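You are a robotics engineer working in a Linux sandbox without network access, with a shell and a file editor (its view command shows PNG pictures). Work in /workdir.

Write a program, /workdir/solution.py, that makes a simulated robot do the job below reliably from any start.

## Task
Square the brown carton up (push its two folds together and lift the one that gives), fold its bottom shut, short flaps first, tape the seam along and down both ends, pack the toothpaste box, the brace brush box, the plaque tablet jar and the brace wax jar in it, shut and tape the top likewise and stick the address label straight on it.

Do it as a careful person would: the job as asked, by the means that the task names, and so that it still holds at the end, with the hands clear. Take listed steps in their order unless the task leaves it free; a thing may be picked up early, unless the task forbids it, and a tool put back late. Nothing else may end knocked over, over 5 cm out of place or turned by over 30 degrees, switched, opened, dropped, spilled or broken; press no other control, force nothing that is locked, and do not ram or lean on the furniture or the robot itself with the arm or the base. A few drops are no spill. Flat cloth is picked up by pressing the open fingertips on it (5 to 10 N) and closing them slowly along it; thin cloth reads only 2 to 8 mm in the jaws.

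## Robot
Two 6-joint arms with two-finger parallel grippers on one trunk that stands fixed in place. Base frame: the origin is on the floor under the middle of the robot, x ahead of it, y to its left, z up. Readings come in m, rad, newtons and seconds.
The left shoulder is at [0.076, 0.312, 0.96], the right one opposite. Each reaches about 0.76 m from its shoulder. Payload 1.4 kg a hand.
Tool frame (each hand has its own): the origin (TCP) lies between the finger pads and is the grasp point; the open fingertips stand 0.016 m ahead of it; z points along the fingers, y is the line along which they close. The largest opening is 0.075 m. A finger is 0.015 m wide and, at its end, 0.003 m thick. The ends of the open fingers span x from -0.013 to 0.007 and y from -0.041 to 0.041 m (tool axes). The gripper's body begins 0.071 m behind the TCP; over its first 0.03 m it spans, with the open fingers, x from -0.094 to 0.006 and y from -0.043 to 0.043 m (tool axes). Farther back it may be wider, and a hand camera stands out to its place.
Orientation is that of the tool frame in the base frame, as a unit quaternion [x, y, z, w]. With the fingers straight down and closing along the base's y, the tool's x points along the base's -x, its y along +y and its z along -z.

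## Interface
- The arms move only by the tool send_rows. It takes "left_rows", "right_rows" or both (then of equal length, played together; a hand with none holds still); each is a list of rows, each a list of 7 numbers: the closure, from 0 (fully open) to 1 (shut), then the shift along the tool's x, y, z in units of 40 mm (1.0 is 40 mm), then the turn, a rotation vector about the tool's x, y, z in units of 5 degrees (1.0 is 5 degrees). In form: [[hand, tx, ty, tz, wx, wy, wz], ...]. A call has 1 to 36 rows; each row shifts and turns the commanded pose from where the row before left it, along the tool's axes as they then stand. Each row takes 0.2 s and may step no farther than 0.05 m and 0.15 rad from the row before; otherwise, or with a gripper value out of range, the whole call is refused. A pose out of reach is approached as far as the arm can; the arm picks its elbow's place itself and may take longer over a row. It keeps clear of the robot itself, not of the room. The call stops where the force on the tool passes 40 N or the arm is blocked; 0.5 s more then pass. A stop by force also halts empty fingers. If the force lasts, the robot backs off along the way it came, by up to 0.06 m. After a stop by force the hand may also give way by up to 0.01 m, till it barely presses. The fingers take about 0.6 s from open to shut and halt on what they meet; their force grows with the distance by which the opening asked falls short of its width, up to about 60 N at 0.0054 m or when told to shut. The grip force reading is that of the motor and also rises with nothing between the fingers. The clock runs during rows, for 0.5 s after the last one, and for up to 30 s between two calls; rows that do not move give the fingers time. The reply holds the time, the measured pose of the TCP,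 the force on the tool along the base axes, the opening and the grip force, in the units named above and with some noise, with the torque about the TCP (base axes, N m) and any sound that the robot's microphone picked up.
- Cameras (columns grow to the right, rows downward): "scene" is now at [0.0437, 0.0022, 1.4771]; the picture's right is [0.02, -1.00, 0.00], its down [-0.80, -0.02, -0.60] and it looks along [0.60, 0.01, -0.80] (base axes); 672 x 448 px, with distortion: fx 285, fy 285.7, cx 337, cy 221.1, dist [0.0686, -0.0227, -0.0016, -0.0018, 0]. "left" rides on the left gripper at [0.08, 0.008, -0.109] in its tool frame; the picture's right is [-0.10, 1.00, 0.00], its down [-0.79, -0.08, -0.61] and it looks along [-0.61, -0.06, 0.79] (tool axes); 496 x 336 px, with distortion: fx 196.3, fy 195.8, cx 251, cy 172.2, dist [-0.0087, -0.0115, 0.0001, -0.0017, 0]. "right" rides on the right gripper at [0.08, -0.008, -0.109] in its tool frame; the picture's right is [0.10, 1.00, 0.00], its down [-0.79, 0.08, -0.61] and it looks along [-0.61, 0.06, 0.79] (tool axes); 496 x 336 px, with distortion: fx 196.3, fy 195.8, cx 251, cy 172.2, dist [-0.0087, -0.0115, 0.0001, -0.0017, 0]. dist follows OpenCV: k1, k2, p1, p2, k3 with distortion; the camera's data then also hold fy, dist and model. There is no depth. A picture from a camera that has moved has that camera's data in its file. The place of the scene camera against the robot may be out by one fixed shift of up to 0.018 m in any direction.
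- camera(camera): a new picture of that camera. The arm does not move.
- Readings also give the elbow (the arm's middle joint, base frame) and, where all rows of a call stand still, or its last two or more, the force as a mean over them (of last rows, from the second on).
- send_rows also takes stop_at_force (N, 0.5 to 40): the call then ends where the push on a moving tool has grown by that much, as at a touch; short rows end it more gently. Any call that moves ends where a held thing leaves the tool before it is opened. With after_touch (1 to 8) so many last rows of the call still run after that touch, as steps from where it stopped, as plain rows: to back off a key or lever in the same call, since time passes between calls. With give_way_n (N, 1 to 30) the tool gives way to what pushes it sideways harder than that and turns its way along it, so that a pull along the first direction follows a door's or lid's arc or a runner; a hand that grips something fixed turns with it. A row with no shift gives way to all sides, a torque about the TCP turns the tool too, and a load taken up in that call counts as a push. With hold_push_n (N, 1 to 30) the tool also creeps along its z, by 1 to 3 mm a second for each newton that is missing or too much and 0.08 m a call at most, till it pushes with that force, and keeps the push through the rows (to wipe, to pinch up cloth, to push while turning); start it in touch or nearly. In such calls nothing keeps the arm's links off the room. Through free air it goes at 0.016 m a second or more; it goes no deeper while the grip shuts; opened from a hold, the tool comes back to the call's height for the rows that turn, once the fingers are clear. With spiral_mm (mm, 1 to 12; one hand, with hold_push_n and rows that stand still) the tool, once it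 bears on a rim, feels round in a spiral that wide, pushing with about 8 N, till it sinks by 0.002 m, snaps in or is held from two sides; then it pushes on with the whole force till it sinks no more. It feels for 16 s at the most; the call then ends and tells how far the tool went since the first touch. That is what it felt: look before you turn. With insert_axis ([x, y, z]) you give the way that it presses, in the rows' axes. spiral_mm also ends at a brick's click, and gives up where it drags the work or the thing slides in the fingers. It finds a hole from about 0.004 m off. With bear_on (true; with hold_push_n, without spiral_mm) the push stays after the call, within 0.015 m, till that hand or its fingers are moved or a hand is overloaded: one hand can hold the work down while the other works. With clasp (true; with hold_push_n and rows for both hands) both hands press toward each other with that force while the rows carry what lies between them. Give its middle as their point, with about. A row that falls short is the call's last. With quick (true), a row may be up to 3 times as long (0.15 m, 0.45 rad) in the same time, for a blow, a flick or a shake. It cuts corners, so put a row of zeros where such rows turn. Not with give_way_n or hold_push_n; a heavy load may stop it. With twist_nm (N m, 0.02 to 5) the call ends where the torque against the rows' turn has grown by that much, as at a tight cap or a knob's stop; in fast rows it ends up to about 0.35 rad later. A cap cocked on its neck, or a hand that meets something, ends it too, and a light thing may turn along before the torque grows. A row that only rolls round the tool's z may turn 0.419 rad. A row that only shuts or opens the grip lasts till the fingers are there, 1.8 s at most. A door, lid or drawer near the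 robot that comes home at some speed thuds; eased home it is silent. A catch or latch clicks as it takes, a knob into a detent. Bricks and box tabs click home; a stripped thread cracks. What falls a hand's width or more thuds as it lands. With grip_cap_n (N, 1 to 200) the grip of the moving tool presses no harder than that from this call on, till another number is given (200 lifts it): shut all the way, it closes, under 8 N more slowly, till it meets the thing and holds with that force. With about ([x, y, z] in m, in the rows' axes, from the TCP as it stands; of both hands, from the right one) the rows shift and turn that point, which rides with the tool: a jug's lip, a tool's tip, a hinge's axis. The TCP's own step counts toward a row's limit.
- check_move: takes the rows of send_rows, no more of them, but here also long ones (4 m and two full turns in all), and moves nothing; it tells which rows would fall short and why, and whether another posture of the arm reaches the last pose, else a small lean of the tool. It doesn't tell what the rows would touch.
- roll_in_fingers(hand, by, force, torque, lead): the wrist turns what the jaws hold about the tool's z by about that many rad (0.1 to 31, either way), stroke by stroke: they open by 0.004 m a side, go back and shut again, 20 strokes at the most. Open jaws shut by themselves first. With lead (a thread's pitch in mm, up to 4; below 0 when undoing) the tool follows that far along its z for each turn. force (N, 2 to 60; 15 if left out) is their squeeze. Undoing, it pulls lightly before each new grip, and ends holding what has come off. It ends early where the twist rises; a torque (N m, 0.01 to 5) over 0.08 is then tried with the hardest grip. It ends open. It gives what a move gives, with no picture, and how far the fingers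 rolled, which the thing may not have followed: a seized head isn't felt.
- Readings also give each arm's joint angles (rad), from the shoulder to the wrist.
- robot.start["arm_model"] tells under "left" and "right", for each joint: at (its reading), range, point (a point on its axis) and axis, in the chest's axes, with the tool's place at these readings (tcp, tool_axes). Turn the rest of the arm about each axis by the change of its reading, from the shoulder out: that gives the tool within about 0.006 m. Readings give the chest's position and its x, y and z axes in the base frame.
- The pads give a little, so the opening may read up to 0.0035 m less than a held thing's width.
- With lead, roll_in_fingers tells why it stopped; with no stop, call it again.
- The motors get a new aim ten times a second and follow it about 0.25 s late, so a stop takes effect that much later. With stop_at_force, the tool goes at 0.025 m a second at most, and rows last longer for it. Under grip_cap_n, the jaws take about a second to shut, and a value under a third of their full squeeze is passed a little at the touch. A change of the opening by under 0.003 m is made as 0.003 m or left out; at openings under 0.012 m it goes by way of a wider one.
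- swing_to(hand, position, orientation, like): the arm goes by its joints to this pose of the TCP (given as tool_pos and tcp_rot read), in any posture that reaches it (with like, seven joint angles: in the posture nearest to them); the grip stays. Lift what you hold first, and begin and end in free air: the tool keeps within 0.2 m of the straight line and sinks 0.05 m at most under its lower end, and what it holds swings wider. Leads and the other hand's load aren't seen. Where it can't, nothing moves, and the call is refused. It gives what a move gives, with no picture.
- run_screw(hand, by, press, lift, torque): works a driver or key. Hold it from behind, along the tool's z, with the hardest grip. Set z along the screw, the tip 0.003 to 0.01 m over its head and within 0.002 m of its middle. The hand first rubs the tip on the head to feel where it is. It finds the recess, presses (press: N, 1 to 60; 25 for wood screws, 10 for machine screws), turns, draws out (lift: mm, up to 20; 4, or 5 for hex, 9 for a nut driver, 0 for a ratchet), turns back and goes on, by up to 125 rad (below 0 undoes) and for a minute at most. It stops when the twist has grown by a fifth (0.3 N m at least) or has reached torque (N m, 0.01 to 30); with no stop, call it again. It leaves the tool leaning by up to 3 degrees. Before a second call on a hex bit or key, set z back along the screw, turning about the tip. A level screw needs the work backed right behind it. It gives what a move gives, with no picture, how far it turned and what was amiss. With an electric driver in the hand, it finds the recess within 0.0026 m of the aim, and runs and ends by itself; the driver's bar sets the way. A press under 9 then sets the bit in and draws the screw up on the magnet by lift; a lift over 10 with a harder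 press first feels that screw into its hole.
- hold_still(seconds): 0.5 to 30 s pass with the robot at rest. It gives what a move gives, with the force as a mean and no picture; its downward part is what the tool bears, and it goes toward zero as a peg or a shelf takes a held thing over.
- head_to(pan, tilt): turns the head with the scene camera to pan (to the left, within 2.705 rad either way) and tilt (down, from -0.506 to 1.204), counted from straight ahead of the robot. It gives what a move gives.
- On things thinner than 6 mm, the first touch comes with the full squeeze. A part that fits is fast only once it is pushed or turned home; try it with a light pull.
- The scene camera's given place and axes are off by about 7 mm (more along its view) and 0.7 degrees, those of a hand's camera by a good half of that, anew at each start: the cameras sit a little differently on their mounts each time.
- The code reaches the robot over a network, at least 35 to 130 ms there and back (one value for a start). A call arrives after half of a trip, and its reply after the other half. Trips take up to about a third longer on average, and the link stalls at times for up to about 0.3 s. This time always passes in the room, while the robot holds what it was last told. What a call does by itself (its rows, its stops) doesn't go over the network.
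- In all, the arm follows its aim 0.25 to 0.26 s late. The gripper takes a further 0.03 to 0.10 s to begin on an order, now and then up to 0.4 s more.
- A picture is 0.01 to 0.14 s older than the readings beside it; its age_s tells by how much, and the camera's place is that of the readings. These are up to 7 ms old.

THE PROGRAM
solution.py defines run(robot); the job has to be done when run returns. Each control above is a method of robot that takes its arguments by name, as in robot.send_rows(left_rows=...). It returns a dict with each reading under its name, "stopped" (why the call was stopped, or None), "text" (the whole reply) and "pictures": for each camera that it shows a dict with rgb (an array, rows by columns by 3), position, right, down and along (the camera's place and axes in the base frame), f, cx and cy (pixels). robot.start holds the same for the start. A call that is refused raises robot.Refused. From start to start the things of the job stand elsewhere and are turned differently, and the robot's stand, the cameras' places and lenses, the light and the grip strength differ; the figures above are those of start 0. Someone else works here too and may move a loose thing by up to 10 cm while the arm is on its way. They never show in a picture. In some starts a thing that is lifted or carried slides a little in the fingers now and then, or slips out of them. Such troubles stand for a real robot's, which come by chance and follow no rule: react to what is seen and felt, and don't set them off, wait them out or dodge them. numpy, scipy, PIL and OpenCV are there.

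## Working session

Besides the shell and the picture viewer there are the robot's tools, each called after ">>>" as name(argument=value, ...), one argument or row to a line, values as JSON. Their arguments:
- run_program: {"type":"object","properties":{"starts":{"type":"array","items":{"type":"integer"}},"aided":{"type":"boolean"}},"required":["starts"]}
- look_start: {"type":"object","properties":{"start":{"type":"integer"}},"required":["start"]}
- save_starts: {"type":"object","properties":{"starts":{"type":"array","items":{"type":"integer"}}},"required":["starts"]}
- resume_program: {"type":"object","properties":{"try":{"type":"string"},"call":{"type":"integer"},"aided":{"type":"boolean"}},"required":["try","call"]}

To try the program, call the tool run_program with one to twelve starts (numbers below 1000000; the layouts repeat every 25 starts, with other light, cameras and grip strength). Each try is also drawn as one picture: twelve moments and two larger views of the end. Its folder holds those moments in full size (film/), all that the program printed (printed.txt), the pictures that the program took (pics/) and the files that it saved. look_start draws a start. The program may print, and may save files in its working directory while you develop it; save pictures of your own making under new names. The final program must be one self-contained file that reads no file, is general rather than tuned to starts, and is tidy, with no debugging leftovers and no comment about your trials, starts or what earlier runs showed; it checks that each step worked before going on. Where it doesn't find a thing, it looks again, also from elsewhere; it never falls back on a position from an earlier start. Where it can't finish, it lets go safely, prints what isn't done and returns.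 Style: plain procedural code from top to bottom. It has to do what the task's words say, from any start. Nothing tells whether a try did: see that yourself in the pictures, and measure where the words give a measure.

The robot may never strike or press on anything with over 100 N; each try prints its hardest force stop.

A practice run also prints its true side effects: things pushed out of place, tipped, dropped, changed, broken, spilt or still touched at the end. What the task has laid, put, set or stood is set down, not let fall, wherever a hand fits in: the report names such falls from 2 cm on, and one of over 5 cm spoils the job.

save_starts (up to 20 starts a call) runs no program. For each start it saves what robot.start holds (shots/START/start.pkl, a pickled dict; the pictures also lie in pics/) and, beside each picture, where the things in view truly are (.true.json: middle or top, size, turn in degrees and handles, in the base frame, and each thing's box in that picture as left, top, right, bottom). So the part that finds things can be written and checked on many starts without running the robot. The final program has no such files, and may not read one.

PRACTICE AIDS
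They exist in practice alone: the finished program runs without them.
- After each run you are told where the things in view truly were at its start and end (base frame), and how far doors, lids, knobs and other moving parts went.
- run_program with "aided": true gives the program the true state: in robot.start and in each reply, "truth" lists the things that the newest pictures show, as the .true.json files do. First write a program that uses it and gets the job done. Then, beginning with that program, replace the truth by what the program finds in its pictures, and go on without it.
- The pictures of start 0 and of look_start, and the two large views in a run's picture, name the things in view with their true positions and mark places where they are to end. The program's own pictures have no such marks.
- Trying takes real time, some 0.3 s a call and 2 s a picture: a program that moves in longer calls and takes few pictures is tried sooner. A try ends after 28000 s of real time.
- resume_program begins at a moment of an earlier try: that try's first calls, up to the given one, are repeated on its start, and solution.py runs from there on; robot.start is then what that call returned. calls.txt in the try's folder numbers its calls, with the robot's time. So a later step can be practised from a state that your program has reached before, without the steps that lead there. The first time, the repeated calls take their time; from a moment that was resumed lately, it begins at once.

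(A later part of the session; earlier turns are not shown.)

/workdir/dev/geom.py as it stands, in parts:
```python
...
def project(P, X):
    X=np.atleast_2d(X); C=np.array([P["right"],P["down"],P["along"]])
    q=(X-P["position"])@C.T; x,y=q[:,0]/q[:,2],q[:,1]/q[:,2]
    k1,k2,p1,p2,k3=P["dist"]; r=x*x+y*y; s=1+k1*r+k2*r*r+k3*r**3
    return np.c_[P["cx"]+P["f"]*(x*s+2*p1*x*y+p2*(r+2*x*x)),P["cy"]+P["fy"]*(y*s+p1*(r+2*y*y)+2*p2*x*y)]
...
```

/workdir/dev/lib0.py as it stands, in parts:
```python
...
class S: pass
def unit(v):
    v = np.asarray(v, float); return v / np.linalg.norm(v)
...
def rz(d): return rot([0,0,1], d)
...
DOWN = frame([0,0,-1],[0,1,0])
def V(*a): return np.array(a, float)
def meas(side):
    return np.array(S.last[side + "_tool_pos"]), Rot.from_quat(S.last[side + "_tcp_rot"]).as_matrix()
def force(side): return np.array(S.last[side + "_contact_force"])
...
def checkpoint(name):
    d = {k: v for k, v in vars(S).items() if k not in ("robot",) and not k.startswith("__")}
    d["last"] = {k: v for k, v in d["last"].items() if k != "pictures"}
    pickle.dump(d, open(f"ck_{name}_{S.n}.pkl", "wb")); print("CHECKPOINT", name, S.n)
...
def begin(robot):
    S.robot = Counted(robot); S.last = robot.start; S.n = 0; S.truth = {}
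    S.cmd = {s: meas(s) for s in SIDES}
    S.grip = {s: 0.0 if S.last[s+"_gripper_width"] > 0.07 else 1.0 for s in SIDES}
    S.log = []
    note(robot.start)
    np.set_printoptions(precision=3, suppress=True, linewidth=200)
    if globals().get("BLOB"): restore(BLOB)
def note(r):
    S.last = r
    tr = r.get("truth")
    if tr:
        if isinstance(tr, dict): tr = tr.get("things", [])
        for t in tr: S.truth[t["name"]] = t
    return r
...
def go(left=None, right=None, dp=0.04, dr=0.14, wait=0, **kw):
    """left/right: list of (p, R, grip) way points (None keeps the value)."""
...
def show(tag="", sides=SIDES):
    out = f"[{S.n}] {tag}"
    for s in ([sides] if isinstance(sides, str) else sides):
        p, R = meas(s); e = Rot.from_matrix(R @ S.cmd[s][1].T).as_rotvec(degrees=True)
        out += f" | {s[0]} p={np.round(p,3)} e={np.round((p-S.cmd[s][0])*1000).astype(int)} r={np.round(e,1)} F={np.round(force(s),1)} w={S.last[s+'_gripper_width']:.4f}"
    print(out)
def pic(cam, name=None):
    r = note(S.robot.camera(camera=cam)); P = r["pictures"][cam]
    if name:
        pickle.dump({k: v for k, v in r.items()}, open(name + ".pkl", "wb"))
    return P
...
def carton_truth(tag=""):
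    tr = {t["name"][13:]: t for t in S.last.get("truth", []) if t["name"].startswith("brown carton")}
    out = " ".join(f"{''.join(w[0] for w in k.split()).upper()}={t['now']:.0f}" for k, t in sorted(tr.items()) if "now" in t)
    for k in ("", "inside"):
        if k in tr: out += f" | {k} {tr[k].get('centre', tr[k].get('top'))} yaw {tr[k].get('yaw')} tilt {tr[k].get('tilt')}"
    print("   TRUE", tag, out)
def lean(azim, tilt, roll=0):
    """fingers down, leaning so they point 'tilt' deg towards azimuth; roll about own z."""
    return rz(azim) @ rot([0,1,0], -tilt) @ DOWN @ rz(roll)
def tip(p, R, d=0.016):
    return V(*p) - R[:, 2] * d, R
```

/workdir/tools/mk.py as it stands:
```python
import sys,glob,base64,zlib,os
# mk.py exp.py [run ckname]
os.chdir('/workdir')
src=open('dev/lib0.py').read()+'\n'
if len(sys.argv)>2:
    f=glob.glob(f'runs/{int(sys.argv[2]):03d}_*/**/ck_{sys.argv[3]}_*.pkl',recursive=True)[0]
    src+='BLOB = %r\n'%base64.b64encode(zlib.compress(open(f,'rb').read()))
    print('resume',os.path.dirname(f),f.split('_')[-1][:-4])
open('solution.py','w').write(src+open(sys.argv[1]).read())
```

View /workdir/tmp/m.png

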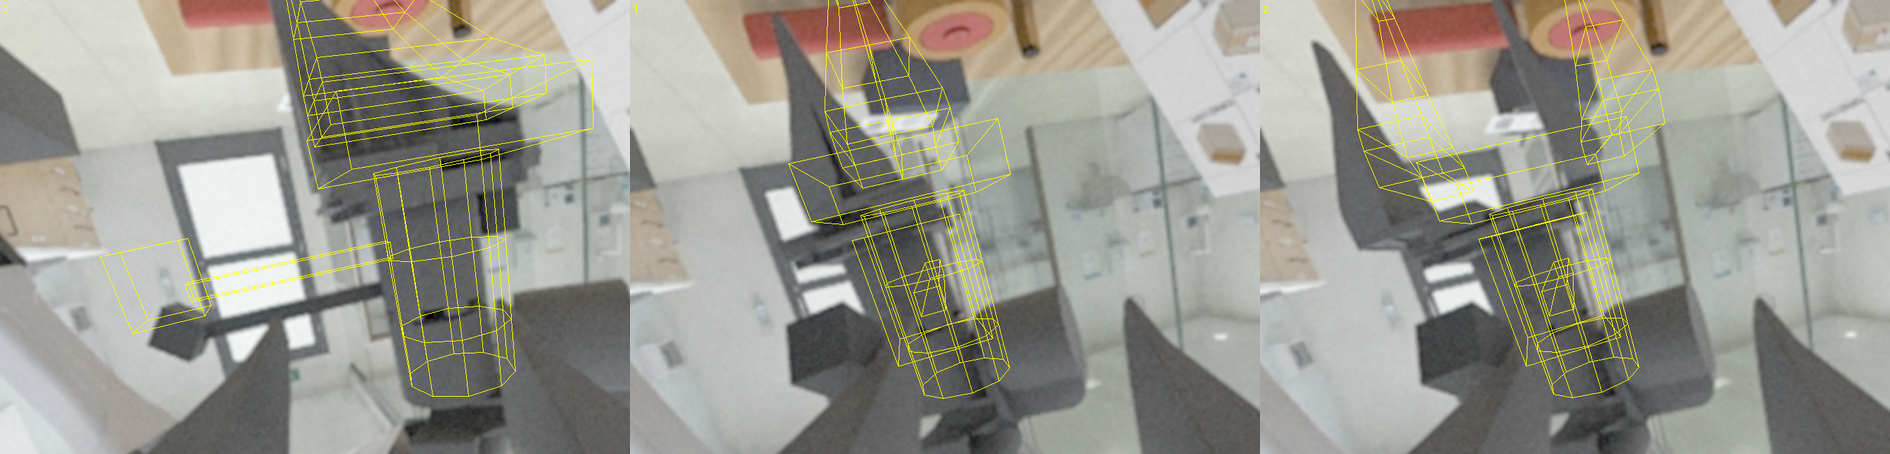

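```bash
cd /workdir
python3 - <<'E'
s=open('dev/lib0.py').read()
s=s.replace('''def note(r):
    S.last = r
''','''def note(r):
    S.last = {**S.last, **r}
''')
s=s.replace('''    note(robot.start)
''','''    S.model = robot.start.get("arm_model")
    note(robot.start)
''')
s+='''
JOINTS = [0, 1, 3, 4, 5, 6]
STIFF = V(80, 80, 80, 10, 10, 10)
CHEST = V(0, 0, 0.96)
def spin(a, t):
    K = np.array([[0, -a[2], a[1]], [a[2], 0, -a[0]], [-a[1], a[0], 0]])
    return np.eye(3) + np.sin(t) * K + (1 - np.cos(t)) * K @ K
def fk(side, q):
    m = S.model[side]; R = np.eye(3); t = np.zeros(3); pts = []; axs = []
    for k, i in enumerate(JOINTS):
        P = np.array(m["point"][i]); A = unit(m["axis"][i])
        pts.append(R @ P + t + CHEST); axs.append(R @ A)
        Ri = spin(A, q[k] - m["at"][i]); t = t + R @ (P - Ri @ P); R = R @ Ri
    return R @ np.array(m["tcp"]) + t + CHEST, R @ np.array(m["tool_axes"]).T, np.array(pts), np.array(axs)
def limits(side): return np.array([S.model[side]["range"][i] for i in JOINTS])
def ik(side, p, R, q=None):
    L = limits(side); q = V(0, 0.4, 1.6, 0.8, 1.57, 0) if q is None else q.copy()
    for _ in range(60):
        a, Q, pts, axs = fk(side, q)
        e = np.r_[p - a, 0.2 * Rot.from_matrix(R @ Q.T).as_rotvec()]
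        if np.linalg.norm(e) < 1e-4: break
        J = np.vstack([np.cross(axs, a - pts).T, 0.2 * axs.T])
        d = J.T @ np.linalg.solve(J @ J.T + 1e-4 * np.eye(6), e)
        q = np.clip(q + d * min(1, 0.4 / np.abs(d).max()), L[:, 0], L[:, 1])
    return q, np.linalg.norm(e)
def loaded(side, p, R, *loads):
    """commanded pose at which the tool stands at (p, R) and exerts the forces (F, point)."""
    q, _ = ik(side, p, R); a, Q, pts, axs = fk(side, q)
    tau = sum(np.cross(axs, at - pts) @ F for F, at in loads)
    b, B, _, _ = fk(side, q + tau / STIFF)
    return p + b - a, Rot.from_matrix(B @ Q.T @ R).as_matrix()
def press(side, pt, R, F):
    return loaded(side, *tip(pt, R), (V(*F), V(*pt)))
def tipat(s):
    p, R = meas(s); return p + R[:, 2] * 0.016
'''
open('dev/lib0.py','w').write(s)
E
cat > dev/e1.py <<'E'
def run(robot):
    begin(robot); S.log=[]
    S.model=MODEL
    # shove the gun aside (experiment only)
    go(right=tip(V(0.42,-0.25,0.83),DOWN)); go(right=tip(V(0.42,-0.25,0.755),DOWN),dp=0.02); go(right=tip(V(0.42,-0.36,0.755),DOWN),dp=0.01); go(right=tip(V(0.42,-0.3,0.85),DOWN))
    t = S.truth["brown carton"]; c = V(*t["centre"]); c[2]=0.74; G = rz(t["yaw"]+90)
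    W = lambda *v: c + G @ V(*v)
    RL = G@lean(-90,30,-90); RR = G@lean(90,35,90); x=0
    go(left=tip(W(x,0.109,0.03),RL), right=tip(W(x,-0.25,0.06),RR))
    go(right=tip(W(x,-0.25,0.02),RR),dp=0.01)
    go(left=press("left",W(x,0.109,0.003),RL,(0,-5,-18)), right=tip(W(x,-0.25,-0.005),RR),dp=0.005); show("down")
    z0=tipat("right")[2]; print("z0",z0-0.74, tipat("left")-c)
    checkpoint("b")
    for h in (0.0,0.002,0.004,0.006,0.008):
        z=z0-0.74+h+0.002
        go(right=tip(W(x,-0.25,z),RR),dp=0.01); z+=z0+h-tipat("right")[2]
        go(right=tip(W(x,-0.225,z),RR),dp=0.005); a=tipat("right")[2]-z0; y=(G.T@(tipat("right")-c))[1]
        go(right=press("right",W(x,y+0.002,z),RR,G@V(0,20,0)),dp=0.01,dr=0.05,wait=1); show(f"h{h} {a:.4f} {tipat('right')[2]-z0:.4f}","right")
        go(right=press("right",W(x,y+0.002,z+0.015),RR,G@V(0,20,0)),dp=0.005,wait=1); print(f"   lift {tipat('right')[2]-z0:.4f}"); pic("scene"); carton_truth()
        if S.truth["brown carton left wall"]["now"]>4: break
        go(right=[press("right",W(x,y+0.002,z),RR,G@V(0,20,0)),tip(W(x,-0.25,z),RR)],dp=0.015)
E
python3 - <<'E'
s=open('/workdir/tools/mk.py').read()
s=s.replace("if len(sys.argv)>2:","import pickle\nsrc+='MODEL = %r\\n'%pickle.load(open('shots/0/start.pkl','rb'))['arm_model']\nif len(sys.argv)>2:")
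open('/workdir/tools/mk.py','w').write(s)
E
python3 tools/mk.py dev/e1.py 8 a
```

```text
resume runs/008_start1 15
```

>>> resume_program(
  try="runs/008_start1",
  call=15,
  aided=true,
)

```text
start 1: the program ran to its end; ended at 80 s after 37 calls; force stops 0; side effects: pk gun was pushed out of place; pk carton is still touched; picture: runs/013_start1/film.png
truly, at the start (base frame, m): brown carton middle [0.454, 0.01, 0.742], turned -90.0 degrees; toothpaste box middle [0.559, 0.249, 0.759], turned -91.0 degrees; brown carton inside top [0.409, 0.01, 0.813], turned -90.0 degrees; brace brush box middle [0.476, 0.251, 0.755], turned -91.0 degrees; plaque tablet jar middle [0.382, 0.292, 0.764], turned -91.0 degrees; brace wax jar middle [0.381, 0.214, 0.76], turned -91.0 degrees; address label middle [0.452, -0.475, 0.815], turned -99.0 degrees; folded teal t-shirt middle [0.444, 0.482, 0.792], turned -90.0 degrees; folded teal t-shirt middle [0.445, 0.483, 0.771], turned -89.0 degrees; label feeder middle [0.483, -0.479, 0.777], turned -99.0 degrees; folded teal t-shirt middle [0.449, 0.476, 0.75], turned -91.0 degrees; red tape gun middle [0.463, -0.299, 0.769], turned 2.0 degrees; brown carton back bottom flap middle [0.368, -0.13, 0.751], turned to 0.0 degrees (shut 90.0, open 0.0); white goods tray middle [0.461, 0.251, 0.745], turned -91.0 degrees; brown carton back wall middle [0.454, -0.13, 0.751], turned to 178.0 degrees (shut 90.0, open 0.0)
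truly, at the end (base frame, m): brown carton middle [0.399, 0.054, 0.743], turned -87.0 degrees; toothpaste box middle [0.559, 0.249, 0.759], turned -91.0 degrees; brown carton inside top [0.355, 0.051, 0.815], turned -87.0 degrees; brace brush box middle [0.476, 0.251, 0.755], turned -91.0 degrees; plaque tablet jar middle [0.382, 0.292, 0.764], turned -91.0 degrees; brace wax jar middle [0.381, 0.214, 0.76], turned -91.0 degrees; address label middle [0.452, -0.475, 0.815], turned -99.0 degrees; brown carton left wall middle [0.398, 0.084, 0.75], turned to 2.0 degrees (shut 90.0, open 0.0); brown carton right wall middle [0.407, -0.116, 0.743], turned to 2.0 degrees (shut 90.0, open 0.0); brown carton left bottom flap middle [0.316, 0.08, 0.75], turned to 0.0 degrees (shut 90.0, open 0.0); white goods tray middle [0.461, 0.251, 0.745], turned -91.0 degrees; brown carton left top flap middle [0.48, 0.088, 0.75], turned to 0.0 degrees (shut 90.0, open 0.0); brown carton front bottom flap middle [0.313, 0.05, 0.743], turned to 0.0 degrees (shut 90.0, open 0.0); brown carton back wall middle [0.406, -0.086, 0.75], turned to 178.0 degrees (shut 90.0, open 0.0); brown carton right bottom flap middle [0.325, -0.12, 0.743], turned to -0.0 degrees (shut 90.0, open 0.0); brown carton front top flap middle [0.486, 0.058, 0.743], turned to 0.0 degrees (shut 90.0, open 0.0)
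truly, parts that move: brown carton back bottom flap turns from 90 (shut) to 0 (open) degrees: 0 at the start, 0 to 0 on the way, 0 at the end; brown carton back wall turns from 90 (shut) to 0 (open) degrees: 178 at the start, 178 to 178 on the way, 178 at the end; brown carton left wall turns from 90 (shut) to 0 (open) degrees: 2 at the start, 2 to 2 on the way, 2 at the end; brown carton left bottom flap turns from 90 (shut) to 0 (open) degrees: 0 at the start, 0 to 0 on the way, 0 at the end; brown carton front bottom flap turns from 90 (shut) to 0 (open) degrees: 0 at the start, 0 to 0 on the way, 0 at the end; brown carton left top flap turns from 90 (shut) to 0 (open) degrees: 0 at the start, 0 to 0 on the way, 0 at the end; brown carton back top flap turns from 90 (shut) to 0 (open) degrees: 0 at the start, 0 to 0 on the way, 0 at the end; brown carton front top flap turns from 90 (shut) to 0 (open) degrees: 0 at the start, 0 to 0 on the way, 0 at the end
[22] down | l p=[0.385 0.158 0.756] e=[13 -7 37] r=[-4.4 -0.7  1.2] F=[-1.3  4.7 18.2] w=0.0000 | r p=[ 0.42 -0.22  0.76] e=[ 2  2 12] r=[ 0.8 -0.7  0.2] F=[-0.9  0.9  4.3] w=0.0000
z0 0.006916635268048199 [-0.015  0.114  0.002]
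CHECKPOINT b 22
[25] h0.0 -0.0012 0.0379 | r p=[ 0.398 -0.126  0.795] e=[ 1 -1 -1] r=[-0.1 -0.4 -0.2] F=[0.1 0.1 1. ] w=0.0000
   lift 0.0496
   TRUE  BBF=0 BTF=0 BW=178 FBF=0 FTF=0 LBF=0 LTF=0 LW=2 |  [0.399, 0.055, 0.744] yaw -87.0 tilt 1 | inside [0.355, 0.051, 0.816] yaw -87.0 tilt None
[31] h0.002 0.0024 0.0411 | r p=[ 0.397 -0.124  0.798] e=[ 0 -1 -2] r=[-0.2  0.1 -0.2] F=[ 0.4 -1.1  0.4] w=0.0000
   lift 0.0547
   TRUE  BBF=0 BTF=0 BW=178 FBF=0 FTF=0 LBF=0 LTF=0 LW=2 |  [0.399, 0.054, 0.744] yaw -87.0 tilt 1 | inside [0.355, 0.051, 0.815] yaw -87.0 tilt None
[37] h0.004 0.0033 0.0426 | r p=[ 0.396 -0.125  0.799] e=[-1  0 -2] r=[-0.2  0.2 -0.2] F=[-0.2  0.3 -0.2] w=0.0000
   lift 0.0559
   TRUE  BBF=0 BTF=0 BW=178 FBF=0 FTF=0 LBF=0 LTF=0 LW=2 |  [0.399, 0.054, 0.743] yaw -87.0 tilt 1 | inside [0.355, 0.051, 0.815] yaw -87.0 tilt None
[43] h0.006 0.0046 0.0455 | r p=[ 0.397 -0.125  0.802] e=[ 0  0 -1] r=[-0.1 -0.2  0.2] F=[ 0.3 -1.1  0.5] w=0.0000
   lift 0.0576
   TRUE  BBF=0 BTF=0 BW=178 FBF=0 FTF=0 LBF=0 LTF=0 LW=2 |  [0.399, 0.054, 0.743] yaw -87.0 tilt 1 | inside [0.355, 0.051, 0.815] yaw -87.0 tilt None
[49] h0.008 0.0078 0.0492 | r p=[ 0.398 -0.125  0.806] e=[ 1 -1  0] r=[-0.1 -0.4  0.3] F=[-0.3 -0.1 -0.4] w=0.0000
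   lift 0.0607
   TRUE  BBF=0 BTF=0 BW=178 FBF=0 FTF=0 LBF=0 LTF=0 LW=2 |  [0.399, 0.054, 0.743] yaw -87.0 tilt 1 | inside [0.355, 0.051, 0.815] yaw -87.0 tilt None
```

```bash
cd /workdir && ls && ls dev tools runs && cat dev/lib0.py
```

```text
dev
pics
runs
shots
solution.py
start0
tmp
tools
dev:
e1.py
geom.py
kin.py
lib0.py

runs:
002_start1
003_start6
004_start6
005_start6
006_start6
007_start1
008_start1
009_start1
010_start1
011_start1
012_start1
013_start1

tools:
last.py
mk.py
montage.py
import json, time, pickle
import numpy as np, cv2
from scipy.spatial.transform import Rotation as Rot

SIDES = ("left", "right")
class S: pass
def unit(v):
    v = np.asarray(v, float); return v / np.linalg.norm(v)
def rot(axis, deg): return Rot.from_rotvec(unit(axis) * np.radians(deg)).as_matrix()
def rz(d): return rot([0,0,1], d)
def frame(z, y):
    z = unit(z); y = np.asarray(y, float); y = unit(y - z * (y @ z))
    return np.column_stack([np.cross(y, z), y, z])
def frame_zx(z, x):
    z = unit(z); x = np.asarray(x, float); x = unit(x - z * (x @ z))
    return np.column_stack([x, np.cross(z, x), z])
DOWN = frame([0,0,-1],[0,1,0])
def V(*a): return np.array(a, float)
def meas(side):
    return np.array(S.last[side + "_tool_pos"]), Rot.from_quat(S.last[side + "_tcp_rot"]).as_matrix()
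def force(side): return np.array(S.last[side + "_contact_force"])
class Counted:
    def __init__(s, r): s._r = r; s.Refused = r.Refused; s.start = r.start
    def __getattr__(s, k):
        f = getattr(s._r, k)
        def g(**kw):
            S.n += 1
            return f(**kw)
        return g
def checkpoint(name):
    d = {k: v for k, v in vars(S).items() if k not in ("robot",) and not k.startswith("__")}
    d["last"] = {k: v for k, v in d["last"].items() if k != "pictures"}
    pickle.dump(d, open(f"ck_{name}_{S.n}.pkl", "wb")); print("CHECKPOINT", name, S.n)
def restore(blob):
    import base64, zlib
    for k, v in pickle.loads(zlib.decompress(base64.b64decode(blob))).items():
        if k != "last": setattr(S, k, v)
def begin(robot):
    S.robot = Counted(robot); S.last = robot.start; S.n = 0; S.truth = {}
    S.cmd = {s: meas(s) for s in SIDES}
    S.grip = {s: 0.0 if S.last[s+"_gripper_width"] > 0.07 else 1.0 for s in SIDES}
    S.log = []
    S.model = robot.start.get("arm_model")
    note(robot.start)
    np.set_printoptions(precision=3, suppress=True, linewidth=200)
    if globals().get("BLOB"): restore(BLOB)
def note(r):
    S.last = {**S.last, **r}
    tr = r.get("truth")
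    if tr:
        if isinstance(tr, dict): tr = tr.get("things", [])
        for t in tr: S.truth[t["name"]] = t
    return r
def rows_for(side, path):
    p, R = S.cmd[side]; rows = []
    for q, Q, g in path:
        rows.append([float(g), *(R.T @ (q - p) / 0.04), *(Rot.from_matrix(R.T @ Q).as_rotvec() / np.radians(5))])
        p, R = q, Q
    return [[float(x) for x in r] for r in rows]
def steps_needed(a, b, dp, dr):
    return int(np.ceil(max(np.linalg.norm(b[0] - a[0]) / dp, np.linalg.norm(Rot.from_matrix(a[1].T @ b[1]).as_rotvec()) / dr, 1e-6)))
def between(a, b, f):
    return a[0] + f * (b[0] - a[0]), a[1] @ Rot.from_rotvec(f * Rot.from_matrix(a[1].T @ b[1]).as_rotvec()).as_matrix()
def go(left=None, right=None, dp=0.04, dr=0.14, wait=0, **kw):
    """left/right: list of (p, R, grip) way points (None keeps the value)."""
    ways = {s: w if isinstance(w, list) else [w] for s, w in (("left", left), ("right", right)) if w is not None}
    n = max(len(w) for w in ways.values())
    paths = {s: [] for s in ways}; cur = {s: (*S.cmd[s], S.grip[s]) for s in ways}
    for i in range(n):
        nxt = {}
        for s, w in ways.items():
            t = tuple(w[min(i, len(w) - 1)]) + (None,) * 2
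            nxt[s] = tuple(cur[s][k] if t[k] is None else t[k] for k in range(3))
        m = max(steps_needed(cur[s], nxt[s], dp, dr) for s in ways)
        for s in ways:
            for k in range(1, m + 1):
                paths[s].append((*between(cur[s], nxt[s], k / m), nxt[s][2]))
        cur = nxt
    for s in ways: paths[s] += [paths[s][-1]] * wait
    N = len(paths[s])
    for i in range(0, N, 36):
        args = {s + "_rows": rows_for(s, paths[s][i:i + 36]) for s in ways}
        r = note(S.robot.send_rows(**args, **kw))
        for s in ways:
            e = paths[s][min(i + 36, N) - 1]; S.cmd[s] = e[:2]; S.grip[s] = e[2]
        if not r["stopped"] and "out of reach" not in r["text"]:
            for s in ways: S.log.append((s, S.cmd[s], r[s+"_joint angles"], r[s+"_contact_force"], r[s+"_wrist_torque"], meas(s)))
        if "out of reach" in r["text"]:
            txt(r)
            for s in ways:
                if s + " hand out of reach" in r["text"]: S.cmd[s] = meas(s)
        if r["stopped"]:
            print("STOPPED", r["stopped"]); txt(r)
            for s in ways: S.cmd[s] = meas(s)
            break
    return r
def show(tag="", sides=SIDES):
    out = f"[{S.n}] {tag}"
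    for s in ([sides] if isinstance(sides, str) else sides):
        p, R = meas(s); e = Rot.from_matrix(R @ S.cmd[s][1].T).as_rotvec(degrees=True)
        out += f" | {s[0]} p={np.round(p,3)} e={np.round((p-S.cmd[s][0])*1000).astype(int)} r={np.round(e,1)} F={np.round(force(s),1)} w={S.last[s+'_gripper_width']:.4f}"
    print(out)
def pic(cam, name=None):
    r = note(S.robot.camera(camera=cam)); P = r["pictures"][cam]
    if name:
        pickle.dump({k: v for k, v in r.items()}, open(name + ".pkl", "wb"))
    return P
def look_at(cam_pos, target, side, up):
    """tool pose whose camera at cam_pos looks at target; 'up' ~ tool y."""
    al = unit(V(*target) - V(*cam_pos)); C = frame(al, up)
    s = 1 if side == "left" else -1
    Ct = frame([-0.61, -0.06 * s, 0.79], [-0.10 * s, 1, 0])
    R = C @ Ct.T
    return V(*cam_pos) - R @ V(0.08, 0.008 * s, -0.109), R

def txt(r):
    print("   TXT:", " / ".join(l for l in r["text"].split("\n") if not l.startswith(("left_","right_","chest","head","t:","left joints","right joints"))))
def peek(cam_pos, target, side, up):
    """target straight along tool z from the camera (clear of the fingers)."""
    s = 1 if side == "left" else -1
    R = frame(V(*target) - V(*cam_pos), up)
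    return V(*cam_pos) - R @ V(0.08, 0.008 * s, -0.109), R

def carton_truth(tag=""):
    tr = {t["name"][13:]: t for t in S.last.get("truth", []) if t["name"].startswith("brown carton")}
    out = " ".join(f"{''.join(w[0] for w in k.split()).upper()}={t['now']:.0f}" for k, t in sorted(tr.items()) if "now" in t)
    for k in ("", "inside"):
        if k in tr: out += f" | {k} {tr[k].get('centre', tr[k].get('top'))} yaw {tr[k].get('yaw')} tilt {tr[k].get('tilt')}"
    print("   TRUE", tag, out)
def lean(azim, tilt, roll=0):
    """fingers down, leaning so they point 'tilt' deg towards azimuth; roll about own z."""
    return rz(azim) @ rot([0,1,0], -tilt) @ DOWN @ rz(roll)
def tip(p, R, d=0.016):
    return V(*p) - R[:, 2] * d, R

JOINTS = [0, 1, 3, 4, 5, 6]
STIFF = V(80, 80, 80, 10, 10, 10)
CHEST = V(0, 0, 0.96)
def spin(a, t):
    K = np.array([[0, -a[2], a[1]], [a[2], 0, -a[0]], [-a[1], a[0], 0]])
    return np.eye(3) + np.sin(t) * K + (1 - np.cos(t)) * K @ K
def fk(side, q):
    m = S.model[side]; R = np.eye(3); t = np.zeros(3); pts = []; axs = []
    for k, i in enumerate(JOINTS):
        P = np.array(m["point"][i]); A = unit(m["axis"][i])
        pts.append(R @ P + t + CHEST); axs.append(R @ A)
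        Ri = spin(A, q[k] - m["at"][i]); t = t + R @ (P - Ri @ P); R = R @ Ri
    return R @ np.array(m["tcp"]) + t + CHEST, R @ np.array(m["tool_axes"]).T, np.array(pts), np.array(axs)
def limits(side): return np.array([S.model[side]["range"][i] for i in JOINTS])
def ik(side, p, R, q=None):
    L = limits(side); q = V(0, 0.4, 1.6, 0.8, 1.57, 0) if q is None else q.copy()
    for _ in range(60):
        a, Q, pts, axs = fk(side, q)
        e = np.r_[p - a, 0.2 * Rot.from_matrix(R @ Q.T).as_rotvec()]
        if np.linalg.norm(e) < 1e-4: break
        J = np.vstack([np.cross(axs, a - pts).T, 0.2 * axs.T])
        d = J.T @ np.linalg.solve(J @ J.T + 1e-4 * np.eye(6), e)
        q = np.clip(q + d * min(1, 0.4 / np.abs(d).max()), L[:, 0], L[:, 1])
    return q, np.linalg.norm(e)
def loaded(side, p, R, *loads):
    """commanded pose at which the tool stands at (p, R) and exerts the forces (F, point)."""
    q, _ = ik(side, p, R); a, Q, pts, axs = fk(side, q)
    tau = sum(np.cross(axs, at - pts) @ F for F, at in loads)
    b, B, _, _ = fk(side, q + tau / STIFF)
    return p + b - a, Rot.from_matrix(B @ Q.T @ R).as_matrix()
def press(side, pt, R, F):
    return loaded(side, *tip(pt, R), (V(*F), V(*pt)))
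def tipat(s):
    p, R = meas(s); return p + R[:, 2] * 0.016
```

```bash
cd /workdir && cat dev/e1.py && cat tools/mk.py && cat dev/kin.py && cat dev/geom.py && cat tools/last.py
```

```text
def run(robot):
    begin(robot); S.log=[]
    S.model=MODEL
    # shove the gun aside (experiment only)
    go(right=tip(V(0.42,-0.25,0.83),DOWN)); go(right=tip(V(0.42,-0.25,0.755),DOWN),dp=0.02); go(right=tip(V(0.42,-0.36,0.755),DOWN),dp=0.01); go(right=tip(V(0.42,-0.3,0.85),DOWN))
    t = S.truth["brown carton"]; c = V(*t["centre"]); c[2]=0.74; G = rz(t["yaw"]+90)
    W = lambda *v: c + G @ V(*v)
    RL = G@lean(-90,30,-90); RR = G@lean(90,35,90); x=0
    go(left=tip(W(x,0.109,0.03),RL), right=tip(W(x,-0.25,0.06),RR))
    go(right=tip(W(x,-0.25,0.02),RR),dp=0.01)
    go(left=press("left",W(x,0.109,0.003),RL,(0,-5,-18)), right=tip(W(x,-0.25,-0.005),RR),dp=0.005); show("down")
    z0=tipat("right")[2]; print("z0",z0-0.74, tipat("left")-c)
    checkpoint("b")
    for h in (0.0,0.002,0.004,0.006,0.008):
        z=z0-0.74+h+0.002
        go(right=tip(W(x,-0.25,z),RR),dp=0.01); z+=z0+h-tipat("right")[2]
        go(right=tip(W(x,-0.225,z),RR),dp=0.005); a=tipat("right")[2]-z0; y=(G.T@(tipat("right")-c))[1]
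        go(right=press("right",W(x,y+0.002,z),RR,G@V(0,20,0)),dp=0.01,dr=0.05,wait=1); show(f"h{h} {a:.4f} {tipat('right')[2]-z0:.4f}","right")
        go(right=press("right",W(x,y+0.002,z+0.015),RR,G@V(0,20,0)),dp=0.005,wait=1); print(f"   lift {tipat('right')[2]-z0:.4f}"); pic("scene"); carton_truth()
        if S.truth["brown carton left wall"]["now"]>4: break
        go(right=[press("right",W(x,y+0.002,z),RR,G@V(0,20,0)),tip(W(x,-0.25,z),RR)],dp=0.015)
import sys,glob,base64,zlib,os
# mk.py exp.py [run ckname]
os.chdir('/workdir')
src=open('dev/lib0.py').read()+'\n'
import pickle
src+='MODEL = %r\n'%pickle.load(open('shots/0/start.pkl','rb'))['arm_model']
if len(sys.argv)>2:
    f=glob.glob(f'runs/{int(sys.argv[2]):03d}_*/**/ck_{sys.argv[3]}_*.pkl',recursive=True)[0]
    src+='BLOB = %r\n'%base64.b64encode(zlib.compress(open(f,'rb').read()))
    print('resume',os.path.dirname(f),f.split('_')[-1][:-4])
open('solution.py','w').write(src+open(sys.argv[1]).read())
import numpy as np, pickle
from scipy.spatial.transform import Rotation as Rot
M=pickle.load(open('/workdir/shots/0/start.pkl','rb'))['arm_model']
CH=np.array([0,0,0.96]); IDX=[0,1,3,4,5,6]
def rv(a,t):
    a=np.asarray(a,float);a=a/np.linalg.norm(a);K=np.array([[0,-a[2],a[1]],[a[2],0,-a[0]],[-a[1],a[0],0]])
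    return np.eye(3)+np.sin(t)*K+(1-np.cos(t))*K@K
def fk(side,q,full=False):
    m=M[side];R=np.eye(3);t=np.zeros(3);pts=[];axs=[]
    for k,i in enumerate(IDX):
        P=np.array(m['point'][i]);A=np.array(m['axis'][i])
        pts.append(R@P+t+CH);axs.append(R@A)
        Ri=rv(A,q[k]-m['at'][i]);t=t+R@(P-Ri@P);R=R@Ri
    p=R@np.array(m['tcp'])+t+CH;Q=R@np.array(m['tool_axes']).T
    return (p,Q,np.array(pts),np.array(axs)) if full else (p,Q)
def lim(side): return np.array([M[side]['range'][i] for i in IDX])
def q0(side): return np.array([M[side]['at'][i] for i in IDX])
def ik(side,p,R,q=None,it=60):
    L=lim(side);q=(q0(side) if q is None else q).copy()
    for _ in range(it):
        a,Q,pts,axs=fk(side,q,True)
        e=np.r_[p-a,0.2*Rot.from_matrix(R@Q.T).as_rotvec()]
        if np.linalg.norm(e)<1e-4:break
        J=np.vstack([np.cross(axs,a-pts).T,0.2*axs.T])
        d=J.T@np.linalg.solve(J@J.T+1e-4*np.eye(6),e)
        d*=min(1,0.4/np.abs(d).max())
        q=np.clip(q+d,L[:,0],L[:,1])
    return q,np.linalg.norm(e)
def margin(side,q):
    L=lim(side);return np.minimum(q-L[:,0],L[:,1]-q)
if __name__=='__main__':
    np.set_printoptions(precision=4,suppress=True)
    for s in('left','right'):
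        p,Q,pts,axs=fk(s,np.array([0,0,np.pi/2,0,np.pi/2,0]),True);print(p,Q,pts,axs,sep='\n')
import numpy as np, cv2
from scipy.spatial.transform import Rotation as Rot
def project(P, X):
    X=np.atleast_2d(X); C=np.array([P["right"],P["down"],P["along"]])
    q=(X-P["position"])@C.T; x,y=q[:,0]/q[:,2],q[:,1]/q[:,2]
    k1,k2,p1,p2,k3=P["dist"]; r=x*x+y*y; s=1+k1*r+k2*r*r+k3*r**3
    return np.c_[P["cx"]+P["f"]*(x*s+2*p1*x*y+p2*(r+2*x*x)),P["cy"]+P["fy"]*(y*s+p1*(r+2*y*y)+2*p2*x*y)]
def rect(z,x0,x1,y0,y1): return [(x0,y0,z),(x1,y0,z),(x1,y1,z),(x0,y1,z)]
def ring(z,cx,r,n=10): return [(cx+r*np.cos(a),r*np.sin(a),z) for a in np.linspace(0,2*np.pi,n,endpoint=False)]
def hand_parts(w,side):
    """list of lofts (lists of rings) in tool frame"""
    parts=[]
    for s in (1,-1):
        parts.append([rect(z,x0,x1,s*(w/2),s*(w/2+t)) for z,x0,x1,t in [(0.016,-0.008,0.005,0.003),(-0.005,-0.02,0.006,0.007),(-0.03,-0.04,0.006,0.017),(-0.05,-0.065,0.006,0.025),(-0.058,-0.088,0.006,0.026),(-0.072,-0.088,0.006,0.026)]])
    parts.append([rect(z,-0.094,0.006,-0.046,0.046) for z in (-0.066,-0.09)])
    parts.append([ring(z,-0.044,0.03) for z in (-0.09,-0.13,-0.17,-0.2)])
    s=1 if side=="left" else -1
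    parts.append([rect(z,0.075,0.105,0.008*s-0.013,0.008*s+0.013) for z in (-0.102,-0.135)])
    parts.append([[(x,0.008*s*f+a,-0.125+b) for a,b in((-.004,-.004),(.004,-.004),(.004,.004),(-.004,.004))] for x,f in((-0.015,0),(0.08,1))])
    return [np.array(p) for p in parts]
def edges(parts):
    E=[]
    for L in parts:
        for r in L: E+=[(r[i],r[(i+1)%len(r)]) for i in range(len(r))]
        for a,b in zip(L[:-1],L[1:]): E+=list(zip(a,b))
    return np.array(E)
import sys,glob,os
sys.path.insert(0,'/workdir/tools')
from montage import montage
import argparse
ap=argparse.ArgumentParser();ap.add_argument('-r',default=None);ap.add_argument('-c',type=int,default=3);ap.add_argument('-s',type=float,default=1.0)
ap.add_argument('-k',default='');ap.add_argument('-a',type=int,default=0);ap.add_argument('-b',type=int,default=999);ap.add_argument('--crop',default=None);ap.add_argument('--film',action='store_true');ap.add_argument('-o',default='/workdir/tmp/m.png')
ap.add_argument('-i',default=None)
a=ap.parse_args()
runs=sorted(glob.glob('/workdir/runs/*'),key=lambda p:int(os.path.basename(p).split('_')[0]))
run=runs[-1] if a.r is None else [r for r in runs if int(os.path.basename(r).split('_')[0])==int(a.r)][0]
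fs=sorted(glob.glob(run+('/film/*' if a.film else '/pics/*')+a.k+'*.png'),key=lambda p:int(os.path.basename(p).split('_')[0]))
if not a.film: fs=[f for f in fs if not os.path.basename(f).startswith('000')]
fs=fs[a.a:a.b]
if a.i: fs=[fs[int(i)] for i in a.i.split(',')]
from PIL import Image;import numpy as np
ims=[]
for f in fs:
    im=Image.open(f).convert('RGB')
    if a.crop and ('scene' in f or a.film or a.k): im=im.crop(tuple(map(int,a.crop.split(','))))
    ims.append(np.array(im))
montage(ims,a.o,a.c,a.s,[os.path.basename(f)[:-4] for f in fs]);print(run,len(fs))
```

View /workdir/start0/pics/000_scene.png

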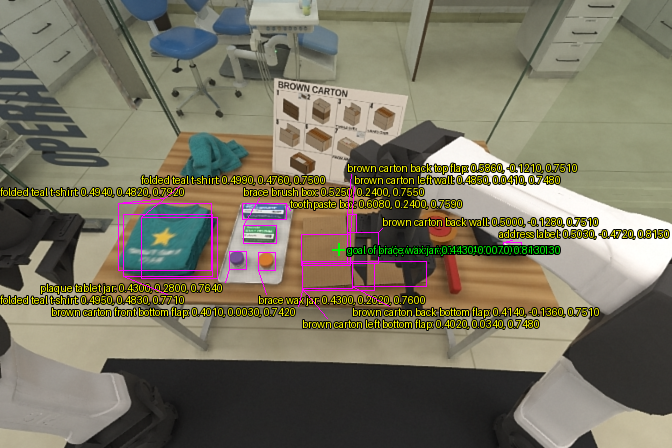

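```bash
cd /workdir && python3 - <<'E'
import json,glob
f=sorted(glob.glob('shots/1/**/*scene.true.json',recursive=True))
print(f)
d=json.load(open(f[0]))
for t in (d if isinstance(d,list) else d.get('things',d)): print(t)
E
ls runs/013_start1 start0 start0/pics pics tmp | head -80
```

```text
['shots/1/pics/000_scene.true.json']
{'name': 'brown carton', 'centre': [0.454, 0.01, 0.742], 'size': [0.2, 0.101, 0.004], 'yaw': -90.0, 'tilt': 0, 'foot_top_z': [0.74, 0.743]}
{'name': 'toothpaste box', 'centre': [0.559, 0.249, 0.759], 'size': [0.125, 0.036, 0.03], 'yaw': -91.0, 'tilt': 0, 'foot_top_z': [0.744, 0.774], 'box': [210, 127, 259, 145]}
{'name': 'brown carton inside', 'top': [0.409, 0.01, 0.813], 'size': [0.188, 0.128], 'yaw': -90.0}
{'name': 'brace brush box', 'centre': [0.476, 0.251, 0.755], 'size': [0.09, 0.045, 0.022], 'yaw': -91.0, 'tilt': 0, 'foot_top_z': [0.744, 0.766], 'box': [216, 151, 252, 171]}
{'name': 'plaque tablet jar', 'centre': [0.382, 0.292, 0.764], 'size': [0.038, 0.038, 0.04], 'yaw': -91.0, 'tilt': 0, 'foot_top_z': [0.744, 0.784], 'box': [205, 181, 225, 200]}
{'name': 'brace wax jar', 'centre': [0.381, 0.214, 0.76], 'size': [0.042, 0.042, 0.032], 'yaw': -91.0, 'tilt': 0, 'foot_top_z': [0.744, 0.776], 'box': [236, 181, 255, 199]}
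{'name': 'address label', 'centre': [0.452, -0.475, 0.815], 'size': [0.066, 0.102, 0.0], 'yaw': -99.0, 'tilt': 0, 'foot_top_z': [0.814, 0.816], 'box': [485, 122, 517, 156]}
{'name': 'folded teal t-shirt', 'centre': [0.444, 0.482, 0.792], 'size': [0.189, 0.229, 0.021], 'yaw': -90.0, 'tilt': 0, 'foot_top_z': [0.782, 0.802], 'box': [92, 132, 181, 210]}
{'name': 'folded teal t-shirt', 'centre': [0.445, 0.483, 0.771], 'size': [0.189, 0.229, 0.021], 'yaw': -89.0, 'tilt': 0, 'foot_top_z': [0.758, 0.783], 'box': [100, 144, 183, 215]}
{'name': 'label feeder', 'centre': [0.483, -0.479, 0.777], 'size': [0.12, 0.118, 0.075], 'yaw': -99.0, 'tilt': 0, 'foot_top_z': [0.74, 0.815], 'box': [463, 110, 526, 162]}
{'name': 'folded teal t-shirt', 'centre': [0.449, 0.476, 0.75], 'size': [0.189, 0.229, 0.021], 'yaw': -91.0, 'tilt': 0, 'foot_top_z': [0.738, 0.762], 'box': [128, 147, 191, 215]}
{'name': 'red tape gun', 'centre': [0.463, -0.299, 0.769], 'size': [0.307, 0.125, 0.058], 'yaw': 2.0, 'tilt': 0, 'foot_top_z': [0.74, 0.798], 'handles': [[0.37, -0.32, 0.769]], 'box': [401, 98, 454, 201]}
{'name': 'brown carton back bottom flap', 'centre': [0.368, -0.13, 0.751], 'handles': [[0.34, -0.162, 0.751]], 'moves': 'turns', 'axis': [0.0, -1.0, 0.0], 'pivot': [0.403, -0.13, 0.751], 'now': 0.0, 'shut_open': [90.0, 0.0], 'box': [336, 174, 409, 202]}
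{'name': 'white goods tray', 'centre': [0.461, 0.251, 0.745], 'size': [0.17, 0.28, 0.011], 'yaw': -91.0, 'tilt': 0, 'foot_top_z': [0.74, 0.751], 'box': [198, 125, 268, 215]}
{'name': 'brown carton back wall', 'centre': [0.454, -0.13, 0.751], 'moves': 'turns', 'axis': [-1.0, 0.0, 0.0], 'pivot': [0.454, -0.23, 0.749], 'now': 178.0, 'shut_open': [90.0, 0.0], 'box': [332, 143, 407, 180]}
pics:

runs/013_start1:
calls.txt
ck_b_22.pkl
film
film.png
pics
printed.txt
solution.py

start0:
pics

start0/pics:
000_left.json
000_left.png
000_right.json
000_right.png
000_scene.json
000_scene.png

tmp:
m.png
```

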